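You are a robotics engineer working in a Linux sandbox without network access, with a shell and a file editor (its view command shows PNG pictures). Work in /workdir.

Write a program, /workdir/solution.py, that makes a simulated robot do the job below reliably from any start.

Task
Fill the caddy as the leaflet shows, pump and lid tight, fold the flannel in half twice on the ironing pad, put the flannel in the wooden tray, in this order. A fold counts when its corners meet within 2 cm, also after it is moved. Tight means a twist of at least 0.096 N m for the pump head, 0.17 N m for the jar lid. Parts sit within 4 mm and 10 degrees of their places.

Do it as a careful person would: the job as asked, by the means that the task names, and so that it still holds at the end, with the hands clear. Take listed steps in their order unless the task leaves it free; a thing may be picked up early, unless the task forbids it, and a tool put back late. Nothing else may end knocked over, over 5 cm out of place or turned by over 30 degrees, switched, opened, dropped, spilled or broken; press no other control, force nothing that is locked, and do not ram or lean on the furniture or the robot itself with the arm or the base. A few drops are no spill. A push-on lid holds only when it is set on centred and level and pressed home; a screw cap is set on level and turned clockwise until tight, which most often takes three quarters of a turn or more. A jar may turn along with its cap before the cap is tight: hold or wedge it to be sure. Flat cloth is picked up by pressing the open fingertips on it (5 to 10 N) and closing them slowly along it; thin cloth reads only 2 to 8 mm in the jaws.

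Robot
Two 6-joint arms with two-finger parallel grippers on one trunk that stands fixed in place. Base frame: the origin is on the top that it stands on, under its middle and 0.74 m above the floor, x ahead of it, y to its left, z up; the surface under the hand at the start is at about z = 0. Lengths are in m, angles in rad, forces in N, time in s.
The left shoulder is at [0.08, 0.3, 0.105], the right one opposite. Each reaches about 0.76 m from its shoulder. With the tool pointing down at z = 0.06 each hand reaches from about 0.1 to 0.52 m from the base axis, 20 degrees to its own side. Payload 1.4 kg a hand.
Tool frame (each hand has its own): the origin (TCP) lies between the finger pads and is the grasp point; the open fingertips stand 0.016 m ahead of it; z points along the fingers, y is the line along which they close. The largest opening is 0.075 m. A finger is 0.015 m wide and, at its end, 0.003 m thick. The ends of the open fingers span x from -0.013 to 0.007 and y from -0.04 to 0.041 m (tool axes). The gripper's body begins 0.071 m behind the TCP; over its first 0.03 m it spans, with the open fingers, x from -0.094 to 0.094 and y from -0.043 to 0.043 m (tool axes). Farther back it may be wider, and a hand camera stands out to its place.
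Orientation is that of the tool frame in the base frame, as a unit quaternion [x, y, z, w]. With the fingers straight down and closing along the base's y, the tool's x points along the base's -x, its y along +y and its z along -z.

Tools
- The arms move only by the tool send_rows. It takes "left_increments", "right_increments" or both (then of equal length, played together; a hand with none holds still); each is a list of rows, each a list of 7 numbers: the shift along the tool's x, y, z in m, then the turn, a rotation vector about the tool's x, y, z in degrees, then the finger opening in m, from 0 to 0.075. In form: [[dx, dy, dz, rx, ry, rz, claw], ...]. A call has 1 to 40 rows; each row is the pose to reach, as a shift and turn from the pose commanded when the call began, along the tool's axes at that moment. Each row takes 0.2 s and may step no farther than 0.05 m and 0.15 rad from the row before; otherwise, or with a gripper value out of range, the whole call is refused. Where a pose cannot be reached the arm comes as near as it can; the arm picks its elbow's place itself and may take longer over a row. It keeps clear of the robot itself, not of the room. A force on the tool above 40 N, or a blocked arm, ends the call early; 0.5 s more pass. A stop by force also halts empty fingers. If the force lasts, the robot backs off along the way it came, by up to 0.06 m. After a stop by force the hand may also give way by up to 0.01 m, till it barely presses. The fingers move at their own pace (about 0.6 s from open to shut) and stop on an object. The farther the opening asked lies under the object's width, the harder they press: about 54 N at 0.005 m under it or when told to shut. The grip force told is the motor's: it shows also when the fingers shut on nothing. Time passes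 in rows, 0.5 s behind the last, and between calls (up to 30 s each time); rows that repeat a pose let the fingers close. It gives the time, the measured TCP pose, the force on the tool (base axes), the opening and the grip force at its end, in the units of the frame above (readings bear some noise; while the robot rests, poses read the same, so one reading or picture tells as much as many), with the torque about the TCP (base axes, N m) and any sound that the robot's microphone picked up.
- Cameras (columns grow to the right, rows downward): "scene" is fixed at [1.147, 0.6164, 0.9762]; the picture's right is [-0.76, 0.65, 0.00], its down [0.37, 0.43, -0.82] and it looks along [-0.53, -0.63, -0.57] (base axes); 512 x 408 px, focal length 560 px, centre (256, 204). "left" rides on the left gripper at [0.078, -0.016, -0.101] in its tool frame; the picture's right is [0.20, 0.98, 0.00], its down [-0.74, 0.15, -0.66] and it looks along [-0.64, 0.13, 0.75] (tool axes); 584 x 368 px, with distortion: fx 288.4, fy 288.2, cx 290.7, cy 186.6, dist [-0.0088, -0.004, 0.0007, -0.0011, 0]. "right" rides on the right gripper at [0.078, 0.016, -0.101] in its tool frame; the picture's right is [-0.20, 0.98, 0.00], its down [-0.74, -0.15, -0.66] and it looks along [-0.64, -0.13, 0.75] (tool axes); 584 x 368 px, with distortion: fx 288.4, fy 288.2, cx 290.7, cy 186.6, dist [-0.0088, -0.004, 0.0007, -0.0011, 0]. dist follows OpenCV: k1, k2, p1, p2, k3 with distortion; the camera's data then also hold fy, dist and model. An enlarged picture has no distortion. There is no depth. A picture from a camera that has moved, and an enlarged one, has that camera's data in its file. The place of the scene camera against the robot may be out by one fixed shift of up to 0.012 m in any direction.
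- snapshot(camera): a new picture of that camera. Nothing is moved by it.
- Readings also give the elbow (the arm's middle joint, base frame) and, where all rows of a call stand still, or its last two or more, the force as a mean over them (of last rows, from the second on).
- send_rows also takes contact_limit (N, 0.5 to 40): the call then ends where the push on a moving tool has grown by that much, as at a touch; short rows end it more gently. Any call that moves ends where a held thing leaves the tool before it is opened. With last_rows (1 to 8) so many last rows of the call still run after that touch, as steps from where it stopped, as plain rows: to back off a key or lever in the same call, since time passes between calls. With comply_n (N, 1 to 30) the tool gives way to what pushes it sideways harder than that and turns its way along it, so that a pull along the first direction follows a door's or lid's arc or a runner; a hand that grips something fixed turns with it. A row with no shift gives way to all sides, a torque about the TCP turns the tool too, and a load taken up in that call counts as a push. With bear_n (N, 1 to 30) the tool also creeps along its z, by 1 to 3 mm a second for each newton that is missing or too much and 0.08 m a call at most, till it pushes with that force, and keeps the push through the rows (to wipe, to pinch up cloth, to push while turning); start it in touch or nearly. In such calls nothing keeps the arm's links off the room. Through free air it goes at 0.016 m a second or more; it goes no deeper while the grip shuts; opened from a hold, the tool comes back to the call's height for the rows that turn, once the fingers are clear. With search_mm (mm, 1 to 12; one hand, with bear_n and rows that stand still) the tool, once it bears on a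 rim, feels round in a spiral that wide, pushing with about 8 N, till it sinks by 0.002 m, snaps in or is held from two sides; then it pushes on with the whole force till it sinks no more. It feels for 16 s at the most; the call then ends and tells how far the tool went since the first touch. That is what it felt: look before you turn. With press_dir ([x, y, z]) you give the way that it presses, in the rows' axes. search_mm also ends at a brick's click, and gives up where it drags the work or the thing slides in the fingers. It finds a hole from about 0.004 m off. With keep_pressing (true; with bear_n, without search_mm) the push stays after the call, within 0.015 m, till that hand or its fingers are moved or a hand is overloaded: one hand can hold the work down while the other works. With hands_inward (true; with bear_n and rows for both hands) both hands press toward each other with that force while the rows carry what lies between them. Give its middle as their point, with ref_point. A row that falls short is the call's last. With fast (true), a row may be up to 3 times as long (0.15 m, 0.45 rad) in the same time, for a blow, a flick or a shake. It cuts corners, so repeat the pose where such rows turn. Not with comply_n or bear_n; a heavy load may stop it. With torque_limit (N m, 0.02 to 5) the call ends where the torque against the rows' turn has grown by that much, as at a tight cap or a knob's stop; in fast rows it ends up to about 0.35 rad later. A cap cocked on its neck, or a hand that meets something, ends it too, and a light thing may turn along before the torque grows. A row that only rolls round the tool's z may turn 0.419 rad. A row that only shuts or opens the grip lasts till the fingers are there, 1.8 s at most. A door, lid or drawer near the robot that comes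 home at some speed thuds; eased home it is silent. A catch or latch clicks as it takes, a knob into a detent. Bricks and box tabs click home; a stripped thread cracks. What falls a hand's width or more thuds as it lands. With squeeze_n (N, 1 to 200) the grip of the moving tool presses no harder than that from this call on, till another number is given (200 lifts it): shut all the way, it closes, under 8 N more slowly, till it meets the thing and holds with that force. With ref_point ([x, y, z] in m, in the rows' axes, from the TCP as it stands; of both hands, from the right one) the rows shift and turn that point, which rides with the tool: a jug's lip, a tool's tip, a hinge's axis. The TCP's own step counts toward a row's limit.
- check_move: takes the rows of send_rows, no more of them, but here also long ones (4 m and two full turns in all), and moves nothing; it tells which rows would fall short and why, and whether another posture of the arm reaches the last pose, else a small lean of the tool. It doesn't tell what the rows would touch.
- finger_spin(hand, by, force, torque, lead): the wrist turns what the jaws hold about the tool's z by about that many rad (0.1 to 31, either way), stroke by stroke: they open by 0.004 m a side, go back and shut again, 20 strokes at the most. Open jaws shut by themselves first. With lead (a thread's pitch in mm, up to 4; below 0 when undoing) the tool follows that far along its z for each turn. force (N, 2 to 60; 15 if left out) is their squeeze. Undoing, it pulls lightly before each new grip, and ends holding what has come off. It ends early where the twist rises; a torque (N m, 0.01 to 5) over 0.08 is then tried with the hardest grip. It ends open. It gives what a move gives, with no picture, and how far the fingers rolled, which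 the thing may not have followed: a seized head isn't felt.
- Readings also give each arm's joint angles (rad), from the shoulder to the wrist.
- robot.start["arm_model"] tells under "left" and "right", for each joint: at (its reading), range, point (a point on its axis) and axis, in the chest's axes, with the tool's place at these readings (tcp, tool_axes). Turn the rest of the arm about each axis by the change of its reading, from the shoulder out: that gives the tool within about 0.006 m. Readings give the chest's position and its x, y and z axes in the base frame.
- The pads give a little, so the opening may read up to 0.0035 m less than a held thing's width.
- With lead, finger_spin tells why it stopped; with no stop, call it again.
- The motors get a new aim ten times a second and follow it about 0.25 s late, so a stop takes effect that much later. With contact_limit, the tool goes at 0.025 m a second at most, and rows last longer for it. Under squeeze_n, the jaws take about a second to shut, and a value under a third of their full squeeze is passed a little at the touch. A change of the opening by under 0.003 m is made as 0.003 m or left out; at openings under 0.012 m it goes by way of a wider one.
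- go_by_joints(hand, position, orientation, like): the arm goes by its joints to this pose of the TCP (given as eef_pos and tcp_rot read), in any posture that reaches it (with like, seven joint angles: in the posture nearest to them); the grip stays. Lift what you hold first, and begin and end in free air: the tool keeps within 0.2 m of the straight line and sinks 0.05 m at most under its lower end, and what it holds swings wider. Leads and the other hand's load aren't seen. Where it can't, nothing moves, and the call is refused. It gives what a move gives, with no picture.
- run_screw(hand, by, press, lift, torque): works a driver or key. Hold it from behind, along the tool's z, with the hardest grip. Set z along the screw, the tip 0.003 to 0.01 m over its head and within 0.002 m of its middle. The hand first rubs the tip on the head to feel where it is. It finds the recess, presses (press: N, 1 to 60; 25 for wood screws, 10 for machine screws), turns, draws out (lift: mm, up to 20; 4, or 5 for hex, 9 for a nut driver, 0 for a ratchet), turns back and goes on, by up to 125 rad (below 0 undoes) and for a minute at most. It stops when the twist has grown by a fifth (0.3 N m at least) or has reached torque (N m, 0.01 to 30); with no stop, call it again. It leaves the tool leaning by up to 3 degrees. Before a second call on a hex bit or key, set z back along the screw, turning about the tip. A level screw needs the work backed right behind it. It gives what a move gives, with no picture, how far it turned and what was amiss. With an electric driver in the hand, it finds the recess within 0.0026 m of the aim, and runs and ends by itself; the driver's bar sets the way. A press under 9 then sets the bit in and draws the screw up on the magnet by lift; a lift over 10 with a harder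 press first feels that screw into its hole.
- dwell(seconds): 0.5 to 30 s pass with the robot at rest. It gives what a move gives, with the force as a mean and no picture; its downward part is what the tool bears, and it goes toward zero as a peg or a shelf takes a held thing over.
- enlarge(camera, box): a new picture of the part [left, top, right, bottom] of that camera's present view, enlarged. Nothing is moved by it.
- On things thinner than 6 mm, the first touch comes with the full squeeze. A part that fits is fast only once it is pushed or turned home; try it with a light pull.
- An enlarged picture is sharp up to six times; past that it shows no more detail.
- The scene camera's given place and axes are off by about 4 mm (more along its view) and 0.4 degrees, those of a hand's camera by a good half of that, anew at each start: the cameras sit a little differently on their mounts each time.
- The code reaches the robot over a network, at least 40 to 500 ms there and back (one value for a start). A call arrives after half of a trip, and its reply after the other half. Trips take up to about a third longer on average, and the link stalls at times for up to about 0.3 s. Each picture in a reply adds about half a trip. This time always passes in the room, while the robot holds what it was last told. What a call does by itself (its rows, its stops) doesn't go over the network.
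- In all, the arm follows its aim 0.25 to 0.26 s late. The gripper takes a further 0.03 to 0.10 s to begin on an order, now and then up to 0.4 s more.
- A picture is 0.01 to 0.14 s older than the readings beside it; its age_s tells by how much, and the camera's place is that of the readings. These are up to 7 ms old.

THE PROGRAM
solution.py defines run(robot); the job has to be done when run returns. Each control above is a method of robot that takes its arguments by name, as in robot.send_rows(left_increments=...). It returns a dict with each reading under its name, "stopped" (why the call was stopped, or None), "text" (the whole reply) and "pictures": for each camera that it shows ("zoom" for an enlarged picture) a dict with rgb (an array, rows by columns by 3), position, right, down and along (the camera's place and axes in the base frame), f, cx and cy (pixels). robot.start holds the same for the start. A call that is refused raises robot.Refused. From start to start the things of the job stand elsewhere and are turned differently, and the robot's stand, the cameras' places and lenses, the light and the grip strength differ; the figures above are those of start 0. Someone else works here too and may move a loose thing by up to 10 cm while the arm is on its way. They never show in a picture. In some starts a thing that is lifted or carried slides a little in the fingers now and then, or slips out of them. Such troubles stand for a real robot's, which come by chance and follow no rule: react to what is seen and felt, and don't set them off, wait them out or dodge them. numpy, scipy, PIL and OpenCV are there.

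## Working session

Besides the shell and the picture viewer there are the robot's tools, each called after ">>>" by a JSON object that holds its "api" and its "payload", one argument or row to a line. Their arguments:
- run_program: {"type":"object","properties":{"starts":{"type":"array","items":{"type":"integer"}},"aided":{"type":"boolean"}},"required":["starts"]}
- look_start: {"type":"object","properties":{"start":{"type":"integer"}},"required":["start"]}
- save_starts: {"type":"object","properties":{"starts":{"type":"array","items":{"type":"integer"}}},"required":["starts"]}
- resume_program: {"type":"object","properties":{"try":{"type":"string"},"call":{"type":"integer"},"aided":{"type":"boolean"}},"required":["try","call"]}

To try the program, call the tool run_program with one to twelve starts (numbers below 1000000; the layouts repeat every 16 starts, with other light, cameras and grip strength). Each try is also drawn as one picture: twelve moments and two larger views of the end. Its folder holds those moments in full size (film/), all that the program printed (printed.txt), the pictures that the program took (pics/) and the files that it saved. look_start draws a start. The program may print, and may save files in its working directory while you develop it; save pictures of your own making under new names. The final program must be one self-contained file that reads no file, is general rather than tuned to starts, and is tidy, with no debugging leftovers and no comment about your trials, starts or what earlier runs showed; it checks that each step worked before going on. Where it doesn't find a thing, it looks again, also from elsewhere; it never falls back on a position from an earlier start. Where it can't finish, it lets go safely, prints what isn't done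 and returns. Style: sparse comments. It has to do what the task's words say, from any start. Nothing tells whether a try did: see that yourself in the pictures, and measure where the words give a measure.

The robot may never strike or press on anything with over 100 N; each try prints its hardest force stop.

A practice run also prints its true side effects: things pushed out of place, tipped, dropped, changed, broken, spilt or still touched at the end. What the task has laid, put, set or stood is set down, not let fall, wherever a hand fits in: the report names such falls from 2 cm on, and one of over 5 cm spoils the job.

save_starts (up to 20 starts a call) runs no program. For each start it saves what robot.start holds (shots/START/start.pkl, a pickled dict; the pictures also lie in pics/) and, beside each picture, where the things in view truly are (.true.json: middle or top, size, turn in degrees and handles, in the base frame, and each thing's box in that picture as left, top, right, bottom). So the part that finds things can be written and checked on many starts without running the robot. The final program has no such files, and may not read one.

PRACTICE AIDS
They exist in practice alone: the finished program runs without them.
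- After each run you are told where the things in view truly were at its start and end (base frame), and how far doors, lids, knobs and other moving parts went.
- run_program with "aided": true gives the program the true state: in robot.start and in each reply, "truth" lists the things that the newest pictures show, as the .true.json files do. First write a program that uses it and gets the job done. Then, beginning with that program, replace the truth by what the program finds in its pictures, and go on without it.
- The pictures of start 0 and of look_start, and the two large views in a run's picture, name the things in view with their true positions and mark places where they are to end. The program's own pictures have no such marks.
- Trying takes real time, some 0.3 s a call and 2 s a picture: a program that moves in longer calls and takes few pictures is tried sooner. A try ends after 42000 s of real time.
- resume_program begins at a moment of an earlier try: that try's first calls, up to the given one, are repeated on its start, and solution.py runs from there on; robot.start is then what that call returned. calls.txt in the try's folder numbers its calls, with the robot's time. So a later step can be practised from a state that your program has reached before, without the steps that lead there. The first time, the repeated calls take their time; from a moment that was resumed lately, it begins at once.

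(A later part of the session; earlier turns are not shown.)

View /workdir/dev/all_scene.png

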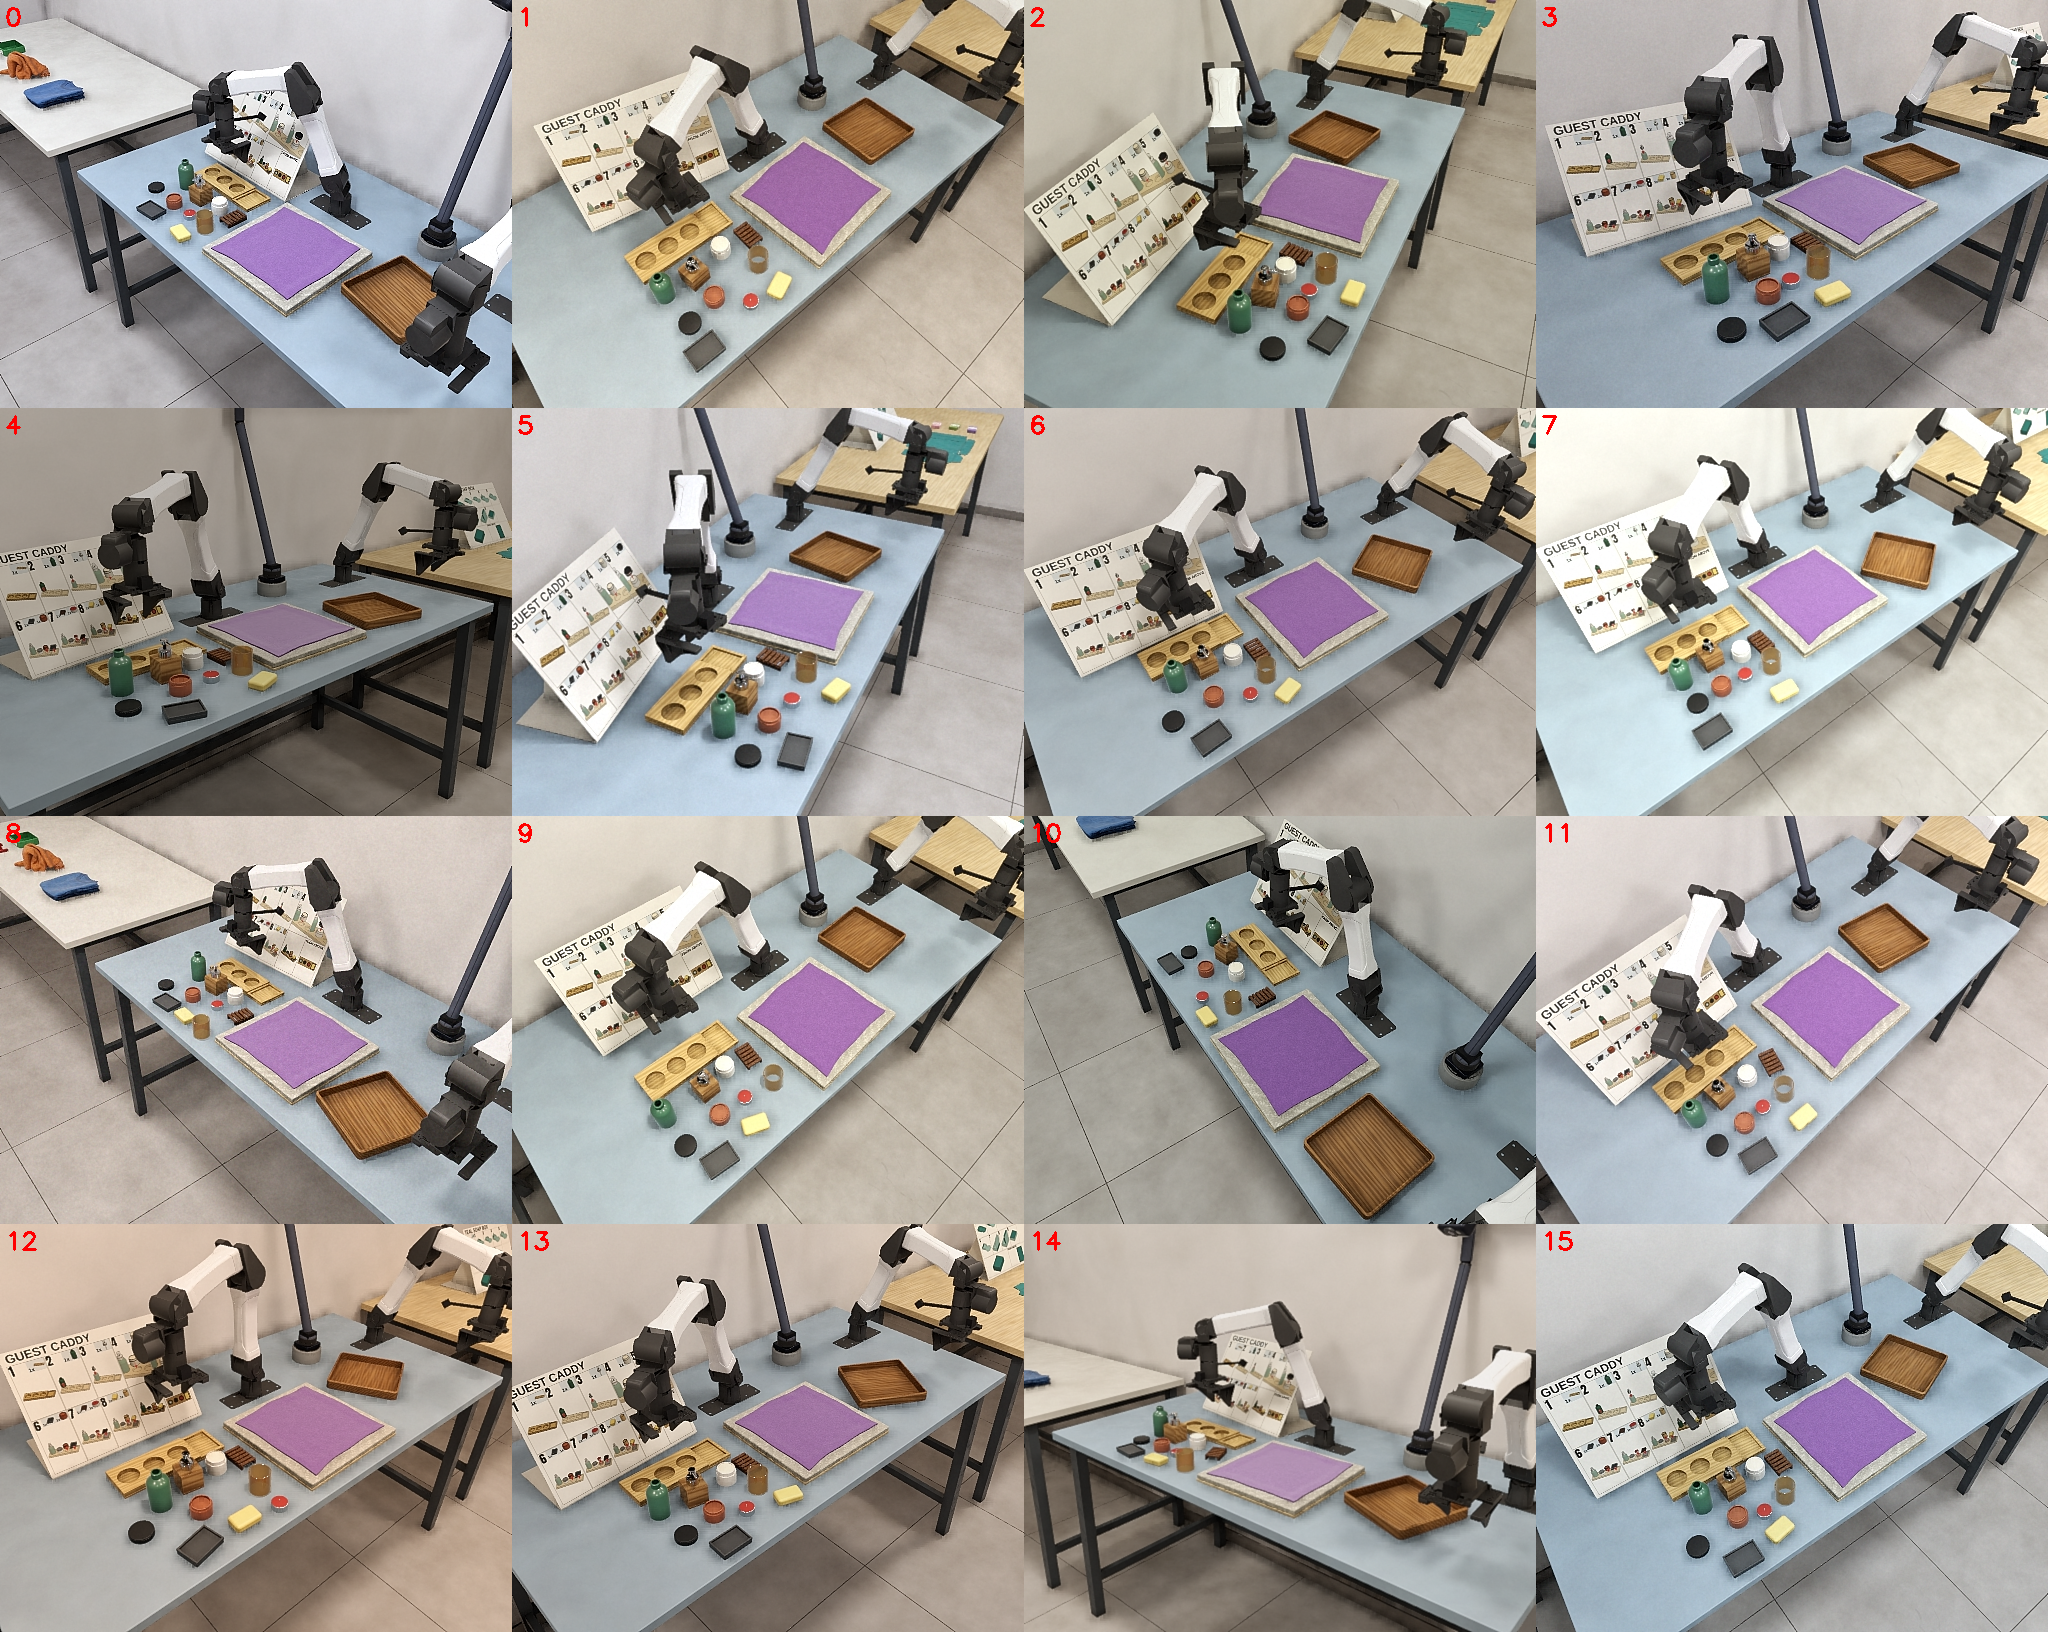

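```bash
cd /workdir; python3 -c "
import json,pickle
T={}
for s in range(16):
    t=json.load(open(f'shots/{s}/pics/000_scene.true.json'))
    d=pickle.load(open(f'shots/{s}/start.pkl','rb'))
    print('---',s,d['left_eef_pos'],d['right_eef_pos'],d['pictures']['scene']['position'],d['pictures']['scene']['f'],d['pictures']['right']['f'],d['pictures']['right']['cx'],d['arm_model']['right']['point'][0],d['arm_model']['left']['point'][0], d['chest position'])
    for o in t['things']:
        c=o.get('centre',o.get('top'))
        T.setdefault(o['name'],[]).append('%d:(%d,%d,%s)'%(s,c[0]*1000,c[1]*1000,int(o.get('yaw',0))))
for k,v in T.items(): print(k,' '.join(v))
"
```

```text
--- 0 [0.3972, 0.2967, 0.1096] [0.1879, -0.6293, 0.1173] [1.147  0.6164 0.9762] 560.5 288.4 290.7 [0.06, -0.3, -0.0409] [0.06, 0.3, -0.0409] [-0.0001, -0.0001, 0.1048]
--- 1 [0.3974, 0.2965, 0.1251] [0.0853, -0.6429, 0.0821] [ 0.7536 -0.8665  0.9087] 400.2 288.4 290.7 [0.06, -0.3, -0.0409] [0.06, 0.3, -0.0409] [-0.0002, -0.0001, 0.105]
--- 2 [0.3962, 0.2969, 0.1076] [0.1877, -0.6287, 0.1178] [ 0.7479 -1.3899  0.9352] 560.5 288.4 290.7 [0.06, -0.3, -0.0409] [0.06, 0.3, -0.0409] [-0.0, -0.0, 0.1049]
--- 3 [0.3966, 0.2966, 0.1098] [0.188, -0.6294, 0.1173] [ 0.953  -1.0561  0.602 ] 449.5 288.4 290.7 [0.06, -0.3, -0.0409] [0.06, 0.3, -0.0409] [-0.0002, -0.0001, 0.1051]
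--- 4 [0.397, 0.2968, 0.1103] [0.1879, -0.6289, 0.1171] [ 1.3215 -1.2262  0.5412] 547.3 288.4 290.7 [0.06, -0.3, -0.0409] [0.06, 0.3, -0.0409] [0.0, 0.0, 0.1049]
--- 5 [0.3989, 0.2968, 0.1141] [0.188, -0.6284, 0.1173] [ 0.7747 -1.3961  0.859 ] 560.5 288.4 290.7 [0.06, -0.3, -0.0409] [0.06, 0.3, -0.0409] [-0.0001, 0.0, 0.105]
--- 6 [0.3982, 0.2963, 0.1014] [0.1878, -0.6288, 0.1198] [ 0.965  -0.8434  0.8903] 413.8 288.4 290.7 [0.06, -0.3, -0.0409] [0.06, 0.3, -0.0409] [0.0002, -0.0, 0.105]
--- 7 [0.398, 0.2972, 0.1098] [0.1874, -0.6291, 0.1172] [ 0.9303 -0.8374  0.8948] 402.3 288.4 290.7 [0.06, -0.3, -0.0409] [0.06, 0.3, -0.0409] [-0.0001, -0.0001, 0.1049]
--- 8 [0.3979, 0.2964, 0.1108] [0.1874, -0.6292, 0.1168] [1.2032 0.6159 1.0011] 560.5 288.4 290.7 [0.06, -0.3, -0.0409] [0.06, 0.3, -0.0409] [-0.0002, 0.0001, 0.1052]
--- 9 [0.3972, 0.2966, 0.1106] [0.0837, -0.6435, 0.117] [ 0.7218 -0.8463  0.9426] 395.0 288.4 290.7 [0.06, -0.3, -0.0409] [0.06, 0.3, -0.0409] [-0.0001, 0.0001, 0.1051]
--- 10 [0.3975, 0.2964, 0.1103] [0.0837, -0.6432, 0.1168] [0.7452 0.2799 1.0258] 461.8 288.4 290.7 [0.06, -0.3, -0.0409] [0.06, 0.3, -0.0409] [-0.0001, -0.0001, 0.1051]
--- 11 [0.3969, 0.2966, 0.1098] [0.1882, -0.6283, 0.1172] [ 0.7373 -0.7953  1.0079] 417.0 288.4 290.7 [0.06, -0.3, -0.0409] [0.06, 0.3, -0.0409] [0.0001, -0.0, 0.1049]
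--- 12 [0.3973, 0.2964, 0.1099] [0.0675, -0.5702, 0.1122] [ 0.9347 -1.0303  0.6957] 436.9 288.4 290.7 [0.06, -0.3, -0.0409] [0.06, 0.3, -0.0409] [0.0, -0.0, 0.105]
--- 13 [0.3951, 0.2968, 0.1104] [0.1872, -0.6283, 0.1173] [ 1.1828 -1.1788  0.9303] 560.5 288.4 290.7 [0.06, -0.3, -0.0409] [0.06, 0.3, -0.0409] [0.0, -0.0001, 0.1049]
--- 14 [0.3972, 0.297, 0.1068] [0.1877, -0.6294, 0.1171] [1.4058 0.6497 0.6515] 560.5 288.4 290.7 [0.06, -0.3, -0.0409] [0.06, 0.3, -0.0409] [-0.0, 0.0, 0.1049]
--- 15 [0.3978, 0.2962, 0.1097] [0.083, -0.6432, 0.1167] [ 0.8506 -0.8971  0.9447] 433.9 288.4 290.7 [0.06, -0.3, -0.0409] [0.06, 0.3, -0.0409] [-0.0, 0.0002, 0.1051]
dispenser bottle 0:(331,-718,115) 1:(283,-778,113) 2:(325,-729,102) 3:(351,-719,86) 4:(330,-739,98) 5:(344,-704,110) 6:(325,-703,98) 7:(333,-716,86) 8:(334,-735,72) 9:(281,-802,83) 10:(279,-804,103) 11:(325,-720,103) 12:(296,-750,95) 13:(327,-731,75) 14:(340,-752,106) 15:(281,-749,91)
hand cream jar 0:(336,-536,95) 1:(275,-604,82) 2:(349,-558,85) 3:(326,-539,94) 4:(321,-550,84) 5:(330,-542,86) 6:(335,-545,90) 7:(352,-552,91) 8:(324,-549,89) 9:(271,-609,88) 10:(300,-628,100) 11:(332,-559,92) 12:(277,-589,87) 13:(342,-544,77) 14:(338,-577,111) 15:(273,-589,89)
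tealight holder 0:(423,-653,89) 1:(370,-695,90) 2:(420,-645,90) 3:(420,-645,90) 4:(414,-646,94) 5:(422,-648,89) 6:(416,-648,94) 7:(409,-647,85) 8:(420,-645,90) 9:(365,-698,89) 10:(370,-695,90) 11:(420,-645,90) 12:(370,-695,90) 13:(420,-644,90) 14:(423,-645,91) 15:(364,-697,86)
red tealight 0:(422,-572,62) 1:(434,-636,73) 2:(420,-585,90) 3:(420,-585,90) 4:(411,-562,96) 5:(437,-567,52) 6:(460,-570,87) 7:(414,-581,95) 8:(389,-557,92) 9:(369,-622,78) 10:(432,-601,97) 11:(420,-585,90) 12:(465,-555,90) 13:(459,-579,81) 14:(419,-579,81) 15:(387,-636,89)
amber glass shade 0:(423,-491,89) 1:(367,-556,75) 2:(433,-519,72) 3:(429,-517,86) 4:(420,-480,79) 5:(429,-470,73) 6:(431,-503,94) 7:(431,-510,100) 8:(503,-478,102) 9:(383,-537,81) 10:(373,-519,116) 11:(428,-519,86) 12:(394,-552,97) 13:(416,-506,93) 14:(466,-486,71) 15:(378,-568,98)
soap dish 0:(496,-669,-173) 1:(455,-785,179) 2:(504,-678,171) 3:(497,-669,178) 4:(501,-695,161) 5:(502,-695,-170) 6:(505,-705,-176) 7:(496,-726,179) 8:(500,-672,-174) 9:(450,-766,173) 10:(449,-786,-176) 11:(499,-674,168) 12:(447,-750,-168) 13:(513,-672,180) 14:(498,-698,174) 15:(459,-740,177)
slatted soap rest 0:(335,-472,90) 1:(285,-522,90) 2:(344,-487,85) 3:(345,-467,88) 4:(335,-472,90) 5:(338,-457,84) 6:(351,-480,89) 7:(351,-488,92) 8:(368,-467,83) 9:(281,-537,84) 10:(285,-504,93) 11:(342,-484,73) 12:(285,-522,90) 13:(335,-472,90) 14:(347,-487,115) 15:(284,-525,90)
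honey soap 0:(495,-511,171) 1:(448,-557,-158) 2:(510,-549,-178) 3:(505,-552,168) 4:(505,-492,-162) 5:(513,-497,167) 6:(505,-487,-163) 7:(514,-530,173) 8:(499,-572,177) 9:(441,-649,157) 10:(456,-527,-179) 11:(509,-532,176) 12:(450,-641,178) 13:(494,-478,160) 14:(495,-581,-172) 15:(449,-634,-171)
pump head 0:(351,-620,95) 1:(301,-697,98) 2:(345,-637,105) 3:(342,-618,81) 4:(339,-631,87) 5:(348,-619,93) 6:(327,-621,89) 7:(327,-627,90) 8:(338,-639,97) 9:(292,-682,92) 10:(290,-717,106) 11:(330,-640,94) 12:(285,-668,82) 13:(348,-644,77) 14:(347,-679,88) 15:(290,-666,91)
jar lid 0:(415,-771,91) 1:(382,-774,91) 2:(416,-758,69) 3:(448,-753,89) 4:(413,-769,82) 5:(423,-746,97) 6:(415,-758,102) 7:(410,-717,90) 8:(447,-761,76) 9:(369,-805,70) 10:(376,-803,87) 11:(413,-727,91) 12:(341,-822,100) 13:(429,-731,112) 14:(422,-748,93) 15:(372,-810,58)
flannel 0:(324,-249,0) 1:(297,-300,0) 2:(319,-263,0) 3:(293,-262,0) 4:(310,-254,0) 5:(309,-246,0) 6:(305,-259,0) 7:(294,-261,0) 8:(331,-259,0) 9:(312,-304,0) 10:(322,-287,0) 11:(331,-239,0) 12:(309,-305,0) 13:(327,-246,0) 14:(329,-242,0) 15:(299,-311,0)
ironing pad 0:(325,-250,92) 1:(299,-301,95) 2:(321,-264,91) 3:(294,-263,90) 4:(311,-255,88) 5:(310,-247,91) 6:(307,-261,90) 7:(295,-262,91) 8:(332,-260,90) 9:(313,-305,94) 10:(323,-288,90) 11:(332,-241,88) 12:(310,-306,91) 13:(328,-247,89) 14:(331,-243,92) 15:(300,-312,92)
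wooden tray 0:(231,61,82) 1:(230,28,89) 2:(230,53,79) 3:(255,64,81) 4:(363,72,78) 5:(295,84,77) 6:(304,90,118) 7:(348,72,123) 8:(367,56,73) 9:(190,39,94) 10:(339,36,94) 11:(266,85,79) 12:(226,45,119) 13:(328,91,60) 14:(280,100,70) 15:(211,19,111)
bamboo caddy 0:(230,-615,90) 1:(180,-665,90) 2:(230,-615,90) 3:(230,-615,90) 4:(230,-615,90) 5:(230,-615,90) 6:(230,-615,90) 7:(230,-615,90) 8:(230,-615,90) 9:(180,-665,90) 10:(180,-665,90) 11:(230,-615,90) 12:(180,-665,90) 13:(230,-615,90) 14:(230,-615,90) 15:(180,-665,90)
caddy leaflet 0:(59,-654,90) 1:(-60,-607,81) 2:(-12,-643,91) 3:(-15,-640,81) 4:(22,-671,99) 5:(2,-656,100) 6:(65,-688,89) 7:(11,-652,90) 8:(11,-670,95) 9:(-83,-624,91) 10:(-31,-724,90) 11:(48,-641,92) 12:(-34,-693,90) 13:(50,-693,94) 14:(-6,-641,83) 15:(8,-746,91)
pump block 0:(344,-621,95) 1:(295,-698,98) 2:(339,-638,105) 3:(336,-617,81) 4:(333,-630,87) 5:(342,-619,93) 6:(321,-621,89) 7:(321,-627,90) 8:(332,-639,97) 9:(285,-682,92) 10:(284,-718,106) 11:(324,-641,94) 12:(279,-667,82) 13:(342,-643,77) 14:(340,-679,88) 15:(283,-666,91)
```

View /workdir/dev/all_right.png

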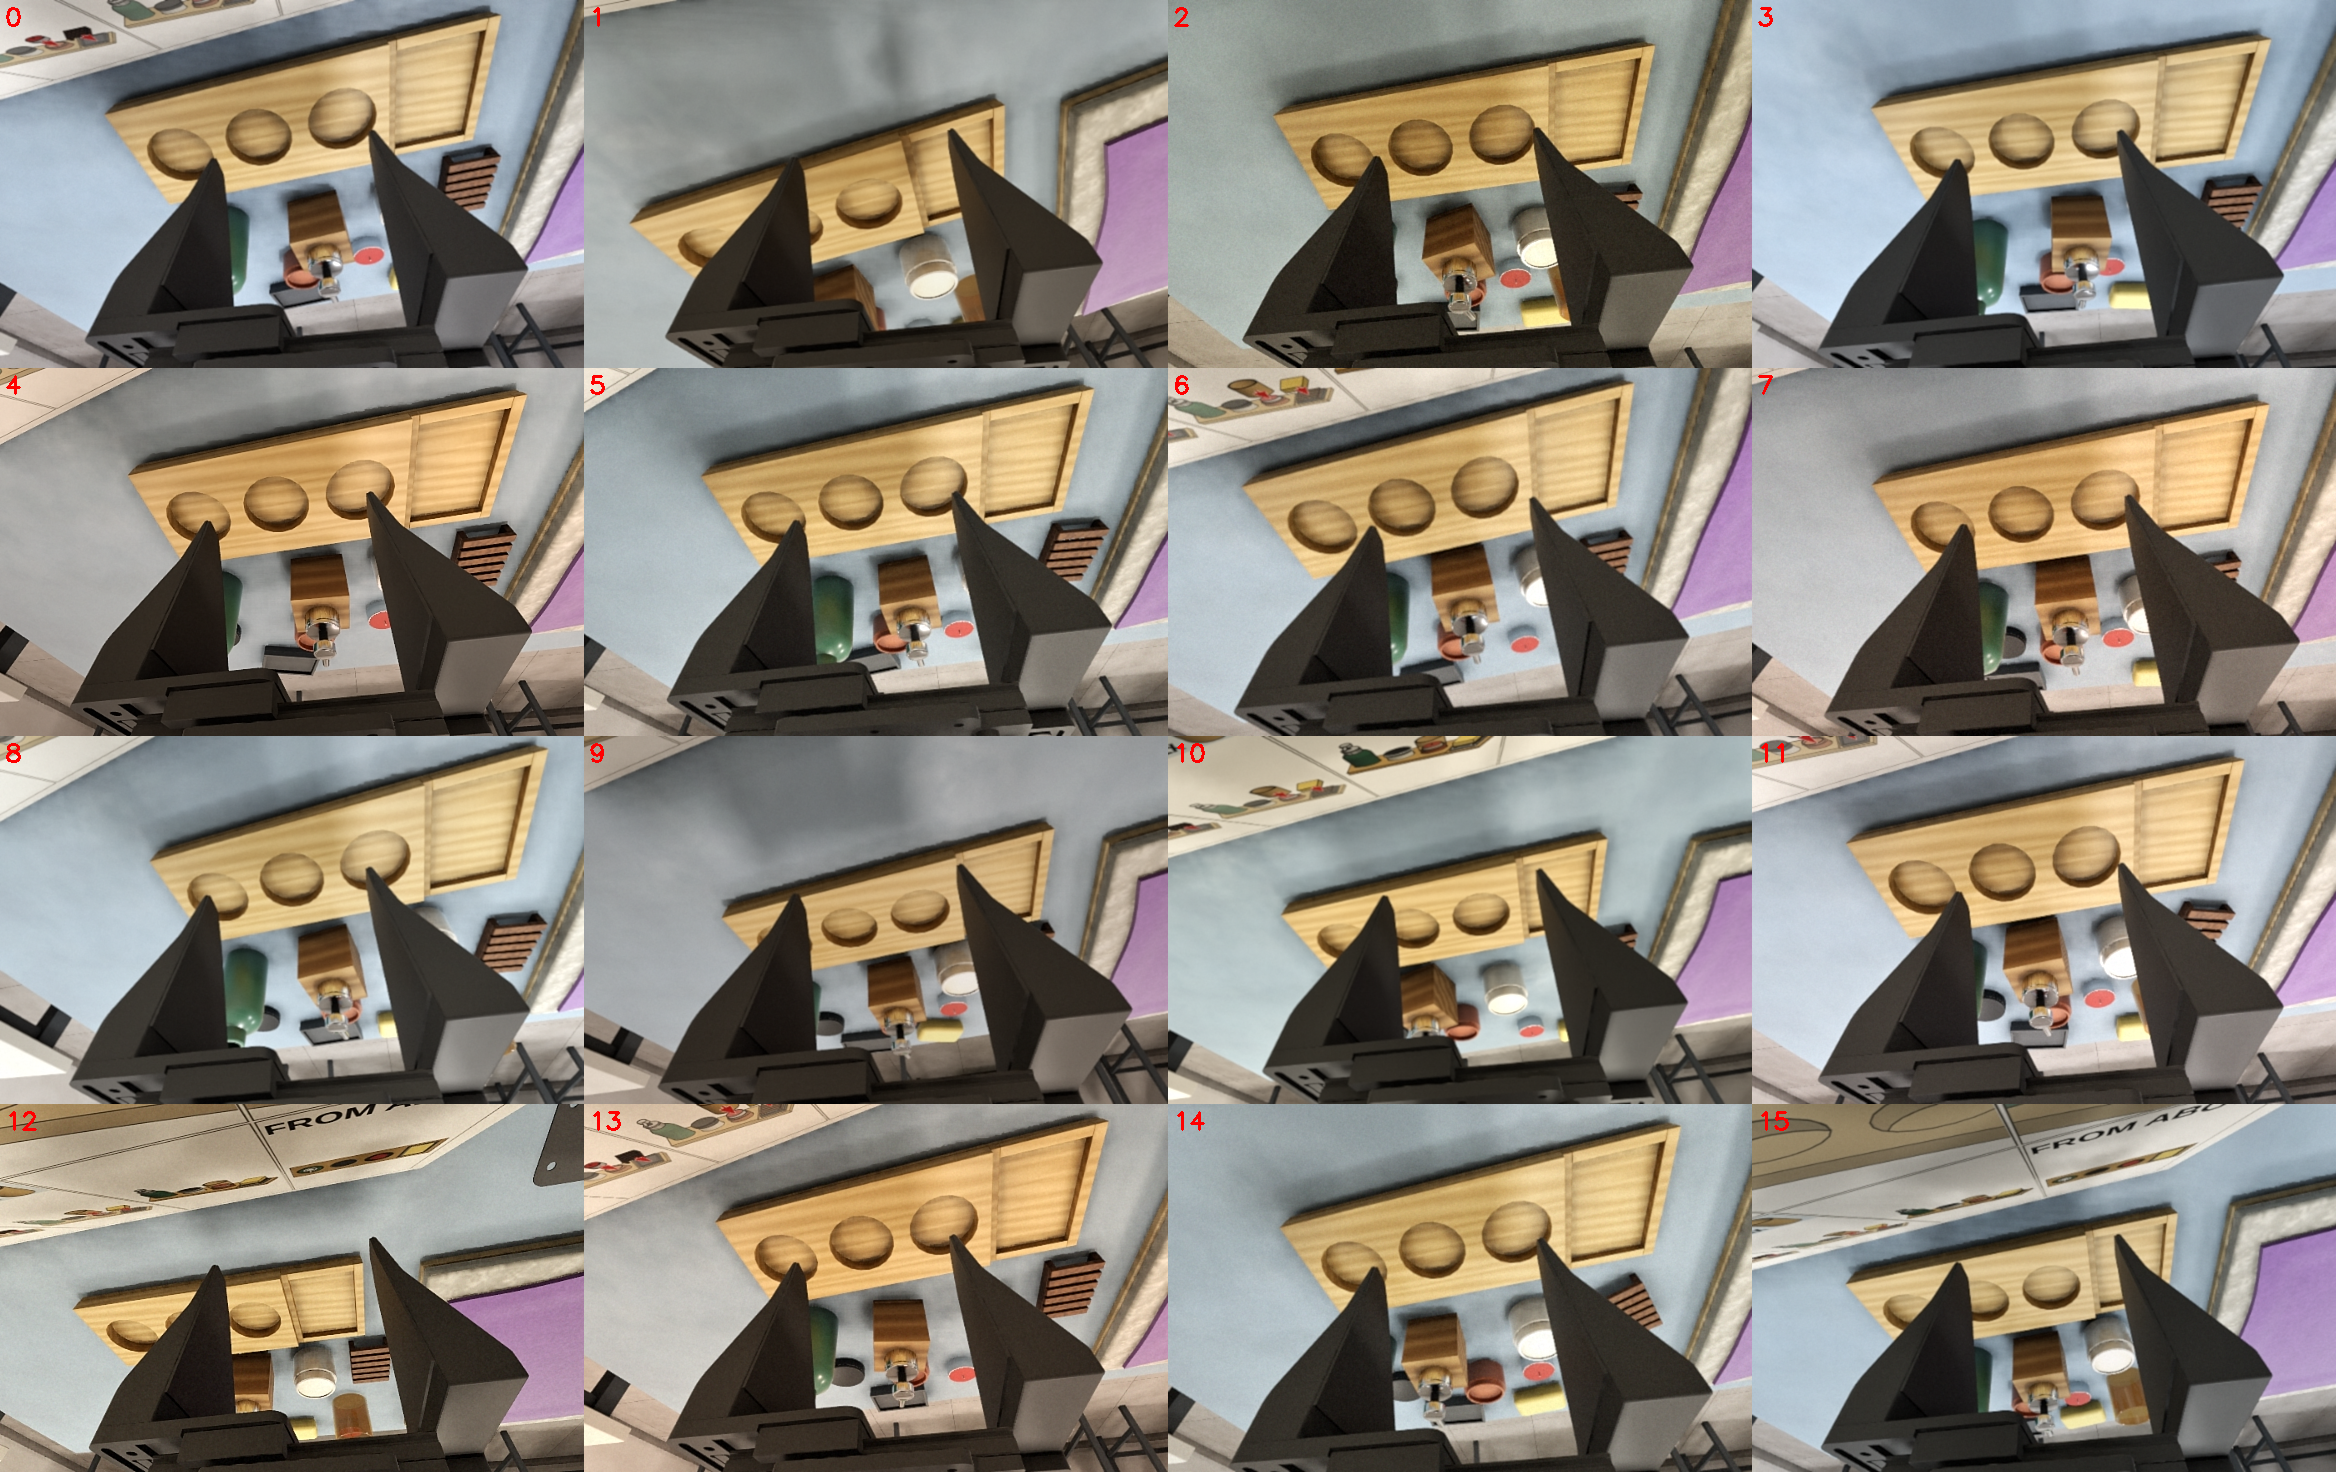

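```bash
cd /workdir; cat > solution.py <<'E'
import numpy as np, cv2
from scipy.spatial.transform import Rotation as Rot
def run(robot):
    s=robot.start
    print([k for k in s.keys()])
    print([m for m in dir(robot) if not m.startswith('_')])
    r=robot.send_rows(right_increments=[[0,0,-0.03*i,0,0,0,0.075] for i in range(1,4)])
    print(r['text']); print(r.keys(), r['pictures'].keys())
    r=robot.go_by_joints(hand='right',position=[0.42,-0.2,0.22],orientation=[0,1,0,0])
    print(r['text'])
    for b in ([0,95,230,270],[5,105,115,193],[105,95,215,183],[15,170,125,258],[115,150,225,238],[110,210,230,306],[190,215,330,345]):
        r=robot.enlarge(camera='scene',box=b)
        print(r['text'], {k:(v.shape if k=='rgb' else v) for k,v in r['pictures']['zoom'].items()})
E
```

```text
(no output)
```

>>> {"api": "run_program", "payload": {
  "starts": [3],
  "aided": true
}}

```text
start 3: the program crashed; ended at 1 s after 2 calls; force stops 0; side effects: none; picture: runs/002_start3/film.png
truly, at the start (base frame, m): dispenser bottle middle [0.351, -0.719, 0.049], turned 86.0 degrees; hand cream jar middle [0.326, -0.539, 0.021], turned 94.0 degrees; tealight holder middle [0.42, -0.645, 0.017], turned 90.0 degrees; red tealight middle [0.42, -0.585, 0.008], turned 90.0 degrees; amber glass shade middle [0.429, -0.517, 0.028], turned 86.0 degrees; soap dish middle [0.497, -0.669, 0.008], turned 178.0 degrees; slatted soap rest middle [0.345, -0.467, 0.008], turned 88.0 degrees; honey soap middle [0.505, -0.552, 0.011], turned 168.0 degrees; pump head middle [0.342, -0.618, 0.051], turned 81.0 degrees; jar lid middle [0.448, -0.753, 0.007], turned 89.0 degrees; flannel middle [0.293, -0.262, 0.025], its own corners [[0.444, -0.402, 0.026],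 [0.434, -0.121, 0.027], [0.15, -0.127, 0.025], [0.16, -0.408, 0.025]], 100% lying open; ironing pad top [0.294, -0.263, 0.022], turned 90.0 degrees; wooden tray top [0.255, 0.064, 0.005], turned 81.0 degrees; bamboo caddy middle [0.23, -0.615, 0.009], turned 90.0 degrees; pump block middle [0.336, -0.617, 0.027], turned 81.0 degrees; caddy leaflet middle [-0.015, -0.64, 0.133], turned 81.0 degrees
truly, at the end (base frame, m): dispenser bottle middle [0.351, -0.719, 0.049], turned 86.0 degrees; hand cream jar middle [0.326, -0.539, 0.021], turned 94.0 degrees; tealight holder middle [0.42, -0.645, 0.017], turned 90.0 degrees; red tealight middle [0.42, -0.585, 0.008], turned 90.0 degrees; amber glass shade middle [0.429, -0.517, 0.028], turned 86.0 degrees; soap dish middle [0.497, -0.669, 0.008], turned 178.0 degrees; slatted soap rest middle [0.345, -0.467, 0.008], turned 88.0 degrees; honey soap middle [0.505, -0.552, 0.011], turned 168.0 degrees; pump head middle [0.342, -0.618, 0.051], turned 81.0 degrees; jar lid middle [0.448, -0.753, 0.007], turned 89.0 degrees; flannel middle [0.293, -0.262, 0.025], its own corners [[0.444, -0.402, 0.026], [0.434, -0.121, 0.027], [0.15, -0.127, 0.025], [0.16, -0.408, 0.025]], 100% lying open; ironing pad top [0.294, -0.263, 0.022], turned 90.0 degrees; wooden tray top [0.255, 0.064, 0.005], turned 81.0 degrees; bamboo caddy middle [0.23, -0.615, 0.009], turned 90.0 degrees; pump block middle [0.336, -0.617, 0.027], turned 81.0 degrees; caddy leaflet middle [-0.015, -0.64, 0.133], turned 81.0 degrees
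['stopped', 'text', 'time', 'left_eef_pos', 'left_tcp_rot', 'left_wrist_force', 'left_torque', 'left_gripper_width', 'left_gripper_force', 'left_joint angles', 'left_elbow', 'right_eef_pos', 'right_tcp_rot', 'right_wrist_force', 'right_torque', 'right_gripper_width', 'right_gripper_force', 'right_joint angles', 'right_elbow', 'chest position', 'chest axes', 'truth', 'pictures', 'arm_model']
['Refused', 'start']
time: 1.1
left_eef_pos: [0.3966, 0.2964, 0.1098]
left_tcp_rot: [0.0, 1.0, -0.003, -0.014]
left_wrist_force: [0.9, -0.2, -0.8]
left_torque: [0.03, 0.0, -0.02]
left_gripper_width: 0.075
left_gripper_force: 0.1
left_joint angles: [0.007, 0.45, 0.0, 1.335, 1.382, 1.566, 0.007]
left_elbow: [0.1948, 0.2989, 0.343]
right_eef_pos: [0.1879, -0.6297, 0.1645]
right_tcp_rot: [0.003, 1.0, -0.012, 0.001]
right_wrist_force: [3.1, -5.3, 2.3]
right_torque: [0.1, 0.04, -0.03]
right_gripper_width: 0.075
right_gripper_force: 0.1
right_joint angles: [-1.087, 0.389, 0.0, 1.199, 1.531, 1.58, -1.08]
right_elbow: [0.1159, -0.4069, 0.3491]
right hand out of reach, approached as far as the arm can: row 2 (row 2: joint 4 at its end (1 is at the shoulder); short by 0.015 m and 0.0 rad)
right joints allow a turn about the tool's z of: [0.175, -0.873]
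chest position: [-0.0002, -0.0001, 0.1051]
chest axes: [[1.0, 0.0, 0.0], [0.0, 1.0, 0.0], [0.0, 0.0, 1.0]]
dict_keys(['stopped', 'text', 'time', 'left_eef_pos', 'left_tcp_rot', 'left_wrist_force', 'left_torque', 'left_gripper_width', 'left_gripper_force', 'left_joint angles', 'left_elbow', 'right_eef_pos', 'right_tcp_rot', 'right_wrist_force', 'right_torque', 'right_gripper_width', 'right_gripper_force', 'right_joint angles', 'right_elbow', 'right hand out of reach, approached as far as the arm can', "right joints allow a turn about the tool's z of", 'chest position', 'chest axes', 'truth', 'pictures']) dict_keys([])
Traceback (most recent call last):
  File "solution.py", line 9, in run
    r=robot.go_by_joints(hand='right',position=[0.42,-0.2,0.22],orientation=[0,1,0,0])
Refused: it found no way there; nothing moved
```

```bash
cd /workdir; ls runs/002_start3 runs/002_start3/*/; cat runs/002_start3/calls.txt; cat > dev/kin.py <<'E'
import numpy as np, pickle
from scipy.spatial.transform import Rotation as Rot
np.set_printoptions(precision=4,suppress=True,linewidth=160)
def rotv(v): return Rot.from_rotvec(v).as_matrix()
class Kin:
    def __init__(s,m,chest):
        idx=[0,1,3,4,5,6]
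        s.at=np.array(m['at'])[idx]; s.rng=np.array(m['range'])[idx]
        s.pt=np.array(m['point'])[idx]+chest; s.ax=np.array(m['axis'])[idx]
        s.ax/=np.linalg.norm(s.ax,axis=1)[:,None]
        s.T0=np.eye(4); s.T0[:3,:3]=Rot.from_matrix(np.array(m['tool_axes']).T).as_matrix(); s.T0[:3,3]=np.array(m['tcp'])+chest
    def fk(s,q,full=False):
        T=np.eye(4); P=[];A=[]
        for i in range(6):
            P.append(T[:3,:3]@s.pt[i]+T[:3,3]);A.append(T[:3,:3]@s.ax[i])
            E=np.eye(4);E[:3,:3]=rotv(s.ax[i]*(q[i]-s.at[i]));E[:3,3]=s.pt[i]-E[:3,:3]@s.pt[i]
            T=T@E
        T=T@s.T0
        return (T,np.array(P),np.array(A)) if full else T
if __name__=='__main__':
    for st in [0,1,3,12]:
        d=pickle.load(open(f'shots/{st}/start.pkl','rb'))
        for h in ['right','left']:
            k=Kin(d['arm_model'][h],np.array([0,0,0.105]))
            T,P,A=k.fk(np.array([0,0,np.pi/2,0,np.pi/2,0]),True)
            print(st,h);print(T[:3]);print(np.c_[P,A])
E
python3 dev/kin.py
```

```text
runs/002_start3:
calls.txt
film
film.png
pics
printed.txt
solution.py

runs/002_start3/film/:
00_0s.png
01_0s.png
02_0s.png
03_0s.png
04_0s.png
05_0s.png
06_1s.png
07_1s.png
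08_1s.png
09_1s.png
10_1s.png
11_1s.png

runs/002_start3/pics/:
000_left.json
000_left.png
000_right.json
000_right.png
000_scene.json
000_scene.png
1 1.1 s send_rows
0 right
[[ 0.      0.0001  1.      0.5652]
 [-0.0001  1.     -0.0001 -0.3001]
 [-1.     -0.0001  0.      0.385 ]]
[[ 0.06   -0.3     0.0641  0.      0.      1.    ]
 [ 0.08   -0.3     0.105   0.      1.      0.    ]
 [ 0.08   -0.3     0.3691  0.      1.     -0.    ]
 [ 0.325  -0.3     0.429   0.      1.     -0.    ]
 [ 0.399  -0.3     0.4685 -0.0001 -0.     -1.    ]
 [ 0.4343 -0.3     0.429   1.     -0.0001 -0.    ]]
0 left
[[-0.0002  0.      1.      0.5653]
 [-0.0001  1.     -0.      0.3   ]
 [-1.     -0.0001 -0.0002  0.3849]]
[[ 0.06    0.3     0.0641  0.      0.     -1.    ]
 [ 0.08    0.2999  0.105   0.      1.      0.    ]
 [ 0.08    0.2999  0.369   0.      1.      0.    ]
 [ 0.325   0.2999  0.429   0.      1.      0.    ]
 [ 0.3991  0.3     0.4685  0.0002 -0.      1.    ]
 [ 0.4344  0.3     0.4289 -1.      0.      0.0002]]
1 right
[[-0.0001 -0.0001  1.      0.5652]
 [ 0.0001  1.      0.0001 -0.2999]
 [-1.      0.0001 -0.0001  0.3849]]
[[ 0.06   -0.3     0.0641  0.      0.      1.    ]
 [ 0.08   -0.2999  0.105  -0.0001  1.      0.    ]
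 [ 0.08   -0.3     0.369  -0.0001  1.      0.    ]
 [ 0.325  -0.3     0.4289 -0.0001  1.     -0.    ]
 [ 0.399  -0.3     0.4685 -0.0001 -0.     -1.    ]
 [ 0.4343 -0.2999  0.429   1.      0.0001 -0.0001]]
1 left
[[ 0.0001  0.0001  1.      0.5653]
 [-0.0001  1.     -0.0001  0.3   ]
 [-1.     -0.0001  0.0001  0.3851]]
[[ 0.06    0.3     0.0641  0.      0.     -1.    ]
 [ 0.08    0.2999  0.105   0.      1.      0.    ]
 [ 0.0799  0.3     0.369   0.      1.      0.    ]
 [ 0.325   0.3     0.429   0.      1.      0.    ]
 [ 0.3989  0.2999  0.4685 -0.0001 -0.      1.    ]
 [ 0.4343  0.3     0.4291 -1.      0.0001 -0.0001]]
3 right
[[ 0.0001 -0.0001  1.      0.5654]
 [-0.      1.      0.0001 -0.3   ]
 [-1.     -0.      0.0001  0.3851]]
[[ 0.06   -0.3     0.0641  0.      0.      1.    ]
 [ 0.08   -0.3     0.105  -0.      1.      0.    ]
 [ 0.08   -0.3     0.3691 -0.      1.     -0.    ]
 [ 0.325  -0.3     0.4291 -0.      1.     -0.    ]
 [ 0.399  -0.3     0.4686  0.      0.     -1.    ]
 [ 0.4343 -0.3     0.4291  1.      0.0001  0.0001]]
3 left
[[-0.0001  0.      1.      0.5653]
 [-0.      1.     -0.      0.3001]
 [-1.     -0.     -0.0001  0.3849]]
[[ 0.06    0.3     0.0641  0.      0.     -1.    ]
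 [ 0.08    0.3     0.105  -0.0001  1.      0.    ]
 [ 0.08    0.2999  0.369  -0.0001  1.      0.    ]
 [ 0.325   0.3     0.429  -0.0001  1.      0.    ]
 [ 0.3989  0.3001  0.4685  0.0001 -0.      1.    ]
 [ 0.4342  0.3     0.429  -1.      0.      0.0001]]
12 right
[[ 0.0001 -0.      1.      0.5653]
 [ 0.      1.      0.     -0.3   ]
 [-1.      0.      0.0001  0.385 ]]
[[ 0.06   -0.3     0.0641  0.      0.      1.    ]
 [ 0.08   -0.3     0.105   0.      1.      0.    ]
 [ 0.08   -0.3     0.3691  0.      1.     -0.    ]
 [ 0.325  -0.3     0.4291  0.      1.     -0.    ]
 [ 0.399  -0.3     0.4685  0.0001 -0.     -1.    ]
 [ 0.4343 -0.3     0.429   1.     -0.      0.0001]]
12 left
[[-0.     -0.0001  1.      0.5653]
 [-0.      1.      0.0001  0.3   ]
 [-1.     -0.     -0.      0.3851]]
[[ 0.06    0.3     0.0641  0.      0.     -1.    ]
 [ 0.08    0.2999  0.105  -0.      1.      0.    ]
 [ 0.08    0.3     0.3691 -0.      1.     -0.    ]
 [ 0.325   0.2999  0.429  -0.      1.     -0.    ]
 [ 0.3989  0.3     0.4686  0.     -0.      1.    ]
 [ 0.4343  0.3     0.4291 -1.     -0.0001  0.    ]]
```

```bash
cd /workdir; cat > dev/base0.py <<'E'
import numpy as np, cv2, pickle
from scipy.spatial.transform import Rotation as Rot
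np.set_printoptions(precision=4,suppress=True,linewidth=200)
IDX=[0,1,3,4,5,6]
def rotv(v): return Rot.from_rotvec(v).as_matrix()
def logr(R): return Rot.from_matrix(R).as_rotvec()
def pose(R,p):
    T=np.eye(4);T[:3,:3]=R;T[:3,3]=p;return T
inv=np.linalg.inv
def down(yaw=0,pitch=0,roll=0):
    return rotv([0,0,np.radians(yaw)])@rotv([0,-np.radians(pitch),0])@rotv([np.radians(roll),0,0])@np.diag([-1.,1,-1])
class Kin:
    def __init__(s,m,chest):
        s.at=np.array(m['at'])[IDX]; s.rng=np.array(m['range'])[IDX]
        s.pt=np.array(m['point'])[IDX]+chest; s.ax=np.array(m['axis'])[IDX]
        s.ax/=np.linalg.norm(s.ax,axis=1)[:,None]
        s.T0=pose(Rot.from_matrix(np.array(m['tool_axes']).T).as_matrix(),np.array(m['tcp'])+chest)
    def fk(s,q,full=False):
        T=np.eye(4); P=[];A=[]
        for i in range(6):
            P.append(T[:3,:3]@s.pt[i]+T[:3,3]);A.append(T[:3,:3]@s.ax[i])
            R=rotv(s.ax[i]*(q[i]-s.at[i]))
            T=T@pose(R,s.pt[i]-R@s.pt[i])
        T=T@s.T0
        return (T,np.array(P),np.array(A)) if full else T
    def ik(s,G,q0,margin=0.03):
        q=np.array(q0,float)
        for _ in range(100):
            T,P,A=s.fk(q,True)
            e=np.r_[G[:3,3]-T[:3,3],0.2*logr(G[:3,:3]@T[:3,:3].T)]
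            if np.linalg.norm(e)<2e-5: return q
            J=np.r_[np.cross(A,T[:3,3]-P).T,0.2*A.T]
            dq=np.linalg.solve(J.T@J+1e-5*np.eye(6),J.T@e)
            q=np.clip(q+dq*min(1,0.3/max(1e-9,abs(dq).max())),s.rng[:,0]+margin,s.rng[:,1]-margin)
        return None
class Arm:
    def __init__(s,robot,hand):
        s.robot=robot;s.hand=hand;s.kin=Kin(robot.start['arm_model'][hand],np.array(robot.start['chest position']))
        s.log=[]
        s.read(robot.start);s.cmd=s.T.copy();s.claw=0.075
    def read(s,r):
        h=s.hand;s.r=r
        s.T=pose(Rot.from_quat(r[h+'_tcp_rot']).as_matrix(),r[h+'_eef_pos']);s.q=np.array(r[h+'_joint angles'])[IDX]
        s.F=np.array(r[h+'_wrist_force']);s.M=np.array(r[h+'_torque']);s.w=r[h+'_gripper_width']
    def send(s,poses,claw=None,**kw):
        if claw is not None: s.claw=claw
        for i in range(0,len(poses),40):
            rows=[]
            for G in poses[i:i+40]:
                D=inv(s.cmd)@G
                rows.append([float(x) for x in np.r_[D[:3,3],np.degrees(logr(D[:3,:3])),s.claw]])
            r=s.robot.send_rows(**{s.hand+'_increments':rows},**kw)
            s.cmd=poses[i:i+40][-1].copy();s.read(r)
            s.log.append(dict(cmd=s.cmd.copy(),r={k:v for k,v in r.items() if k!='pictures'}))
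            if r['stopped'] or 'reach' in r['text']: print('!!',r['stopped'],[l for l in r['text'].split('\n') if 'reach' in l])
        return r
    def line(s,G,step=0.03,ang=0.12,**kw):
        A=s.cmd;v=logr(A[:3,:3].T@G[:3,:3])
        n=int(max(1,np.ceil(np.linalg.norm(G[:3,3]-A[:3,3])/step),np.ceil(np.linalg.norm(v)/ang)))
        return s.send([pose(A[:3,:3]@rotv(v*t),A[:3,3]+(G[:3,3]-A[:3,3])*t) for t in np.arange(1,n+1)/n],**kw)
    def joint(s,G,step=0.035,ang=0.12,**kw):
        q0=s.kin.ik(s.cmd,s.q,0.0); q1=s.kin.ik(G,s.q)
        if q1 is None: q1=s.kin.ik(G,[s.q[0],0.5,1.5,1.1,1.57,0])
        if q1 is None: print('no ik',G[:3,3]);return None
        for n in range(1,200):
            Ts=[s.kin.fk(q0+(q1-q0)*t) for t in np.arange(n+1)/n]
            D=[inv(a)@b for a,b in zip(Ts,Ts[1:])]
            if max(max(np.linalg.norm(d[:3,3])/step,np.linalg.norm(logr(d[:3,:3]))/ang) for d in D)<1: break
        return s.send(Ts[1:],**kw)
    def err(s):
        return 'dp %s dr %s'%(((s.T[:3,3]-s.cmd[:3,3])*1000).round(1),np.degrees(logr(s.T[:3,:3]@s.cmd[:3,:3].T)).round(2))
E
cat > dev/e1.py <<'E'
def run(robot):
    a=Arm(robot,'right')
    a.line(pose(down(0,0),[0.19,-0.62,0.15])); print(a.err())
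    a.joint(pose(down(-30,20),[0.28,-0.55,0.22])); print(a.err())
    a.joint(pose(down(10,20),[0.42,-0.2,0.2])); print(a.err())
    for b in ([0,95,230,270],[5,105,115,193],[105,95,215,183],[15,170,125,258],[115,150,225,238],[110,210,230,306],[190,215,330,345]):
        r=robot.enlarge(camera='scene',box=b)
    print(r['text'], {k:(v.shape if k=='rgb' else v) for k,v in r['pictures']['zoom'].items()})
    print(r['truth'][:2] if 'truth' in r else None)
E
cat dev/base0.py dev/e1.py > solution.py
```

```text
(no output)
```

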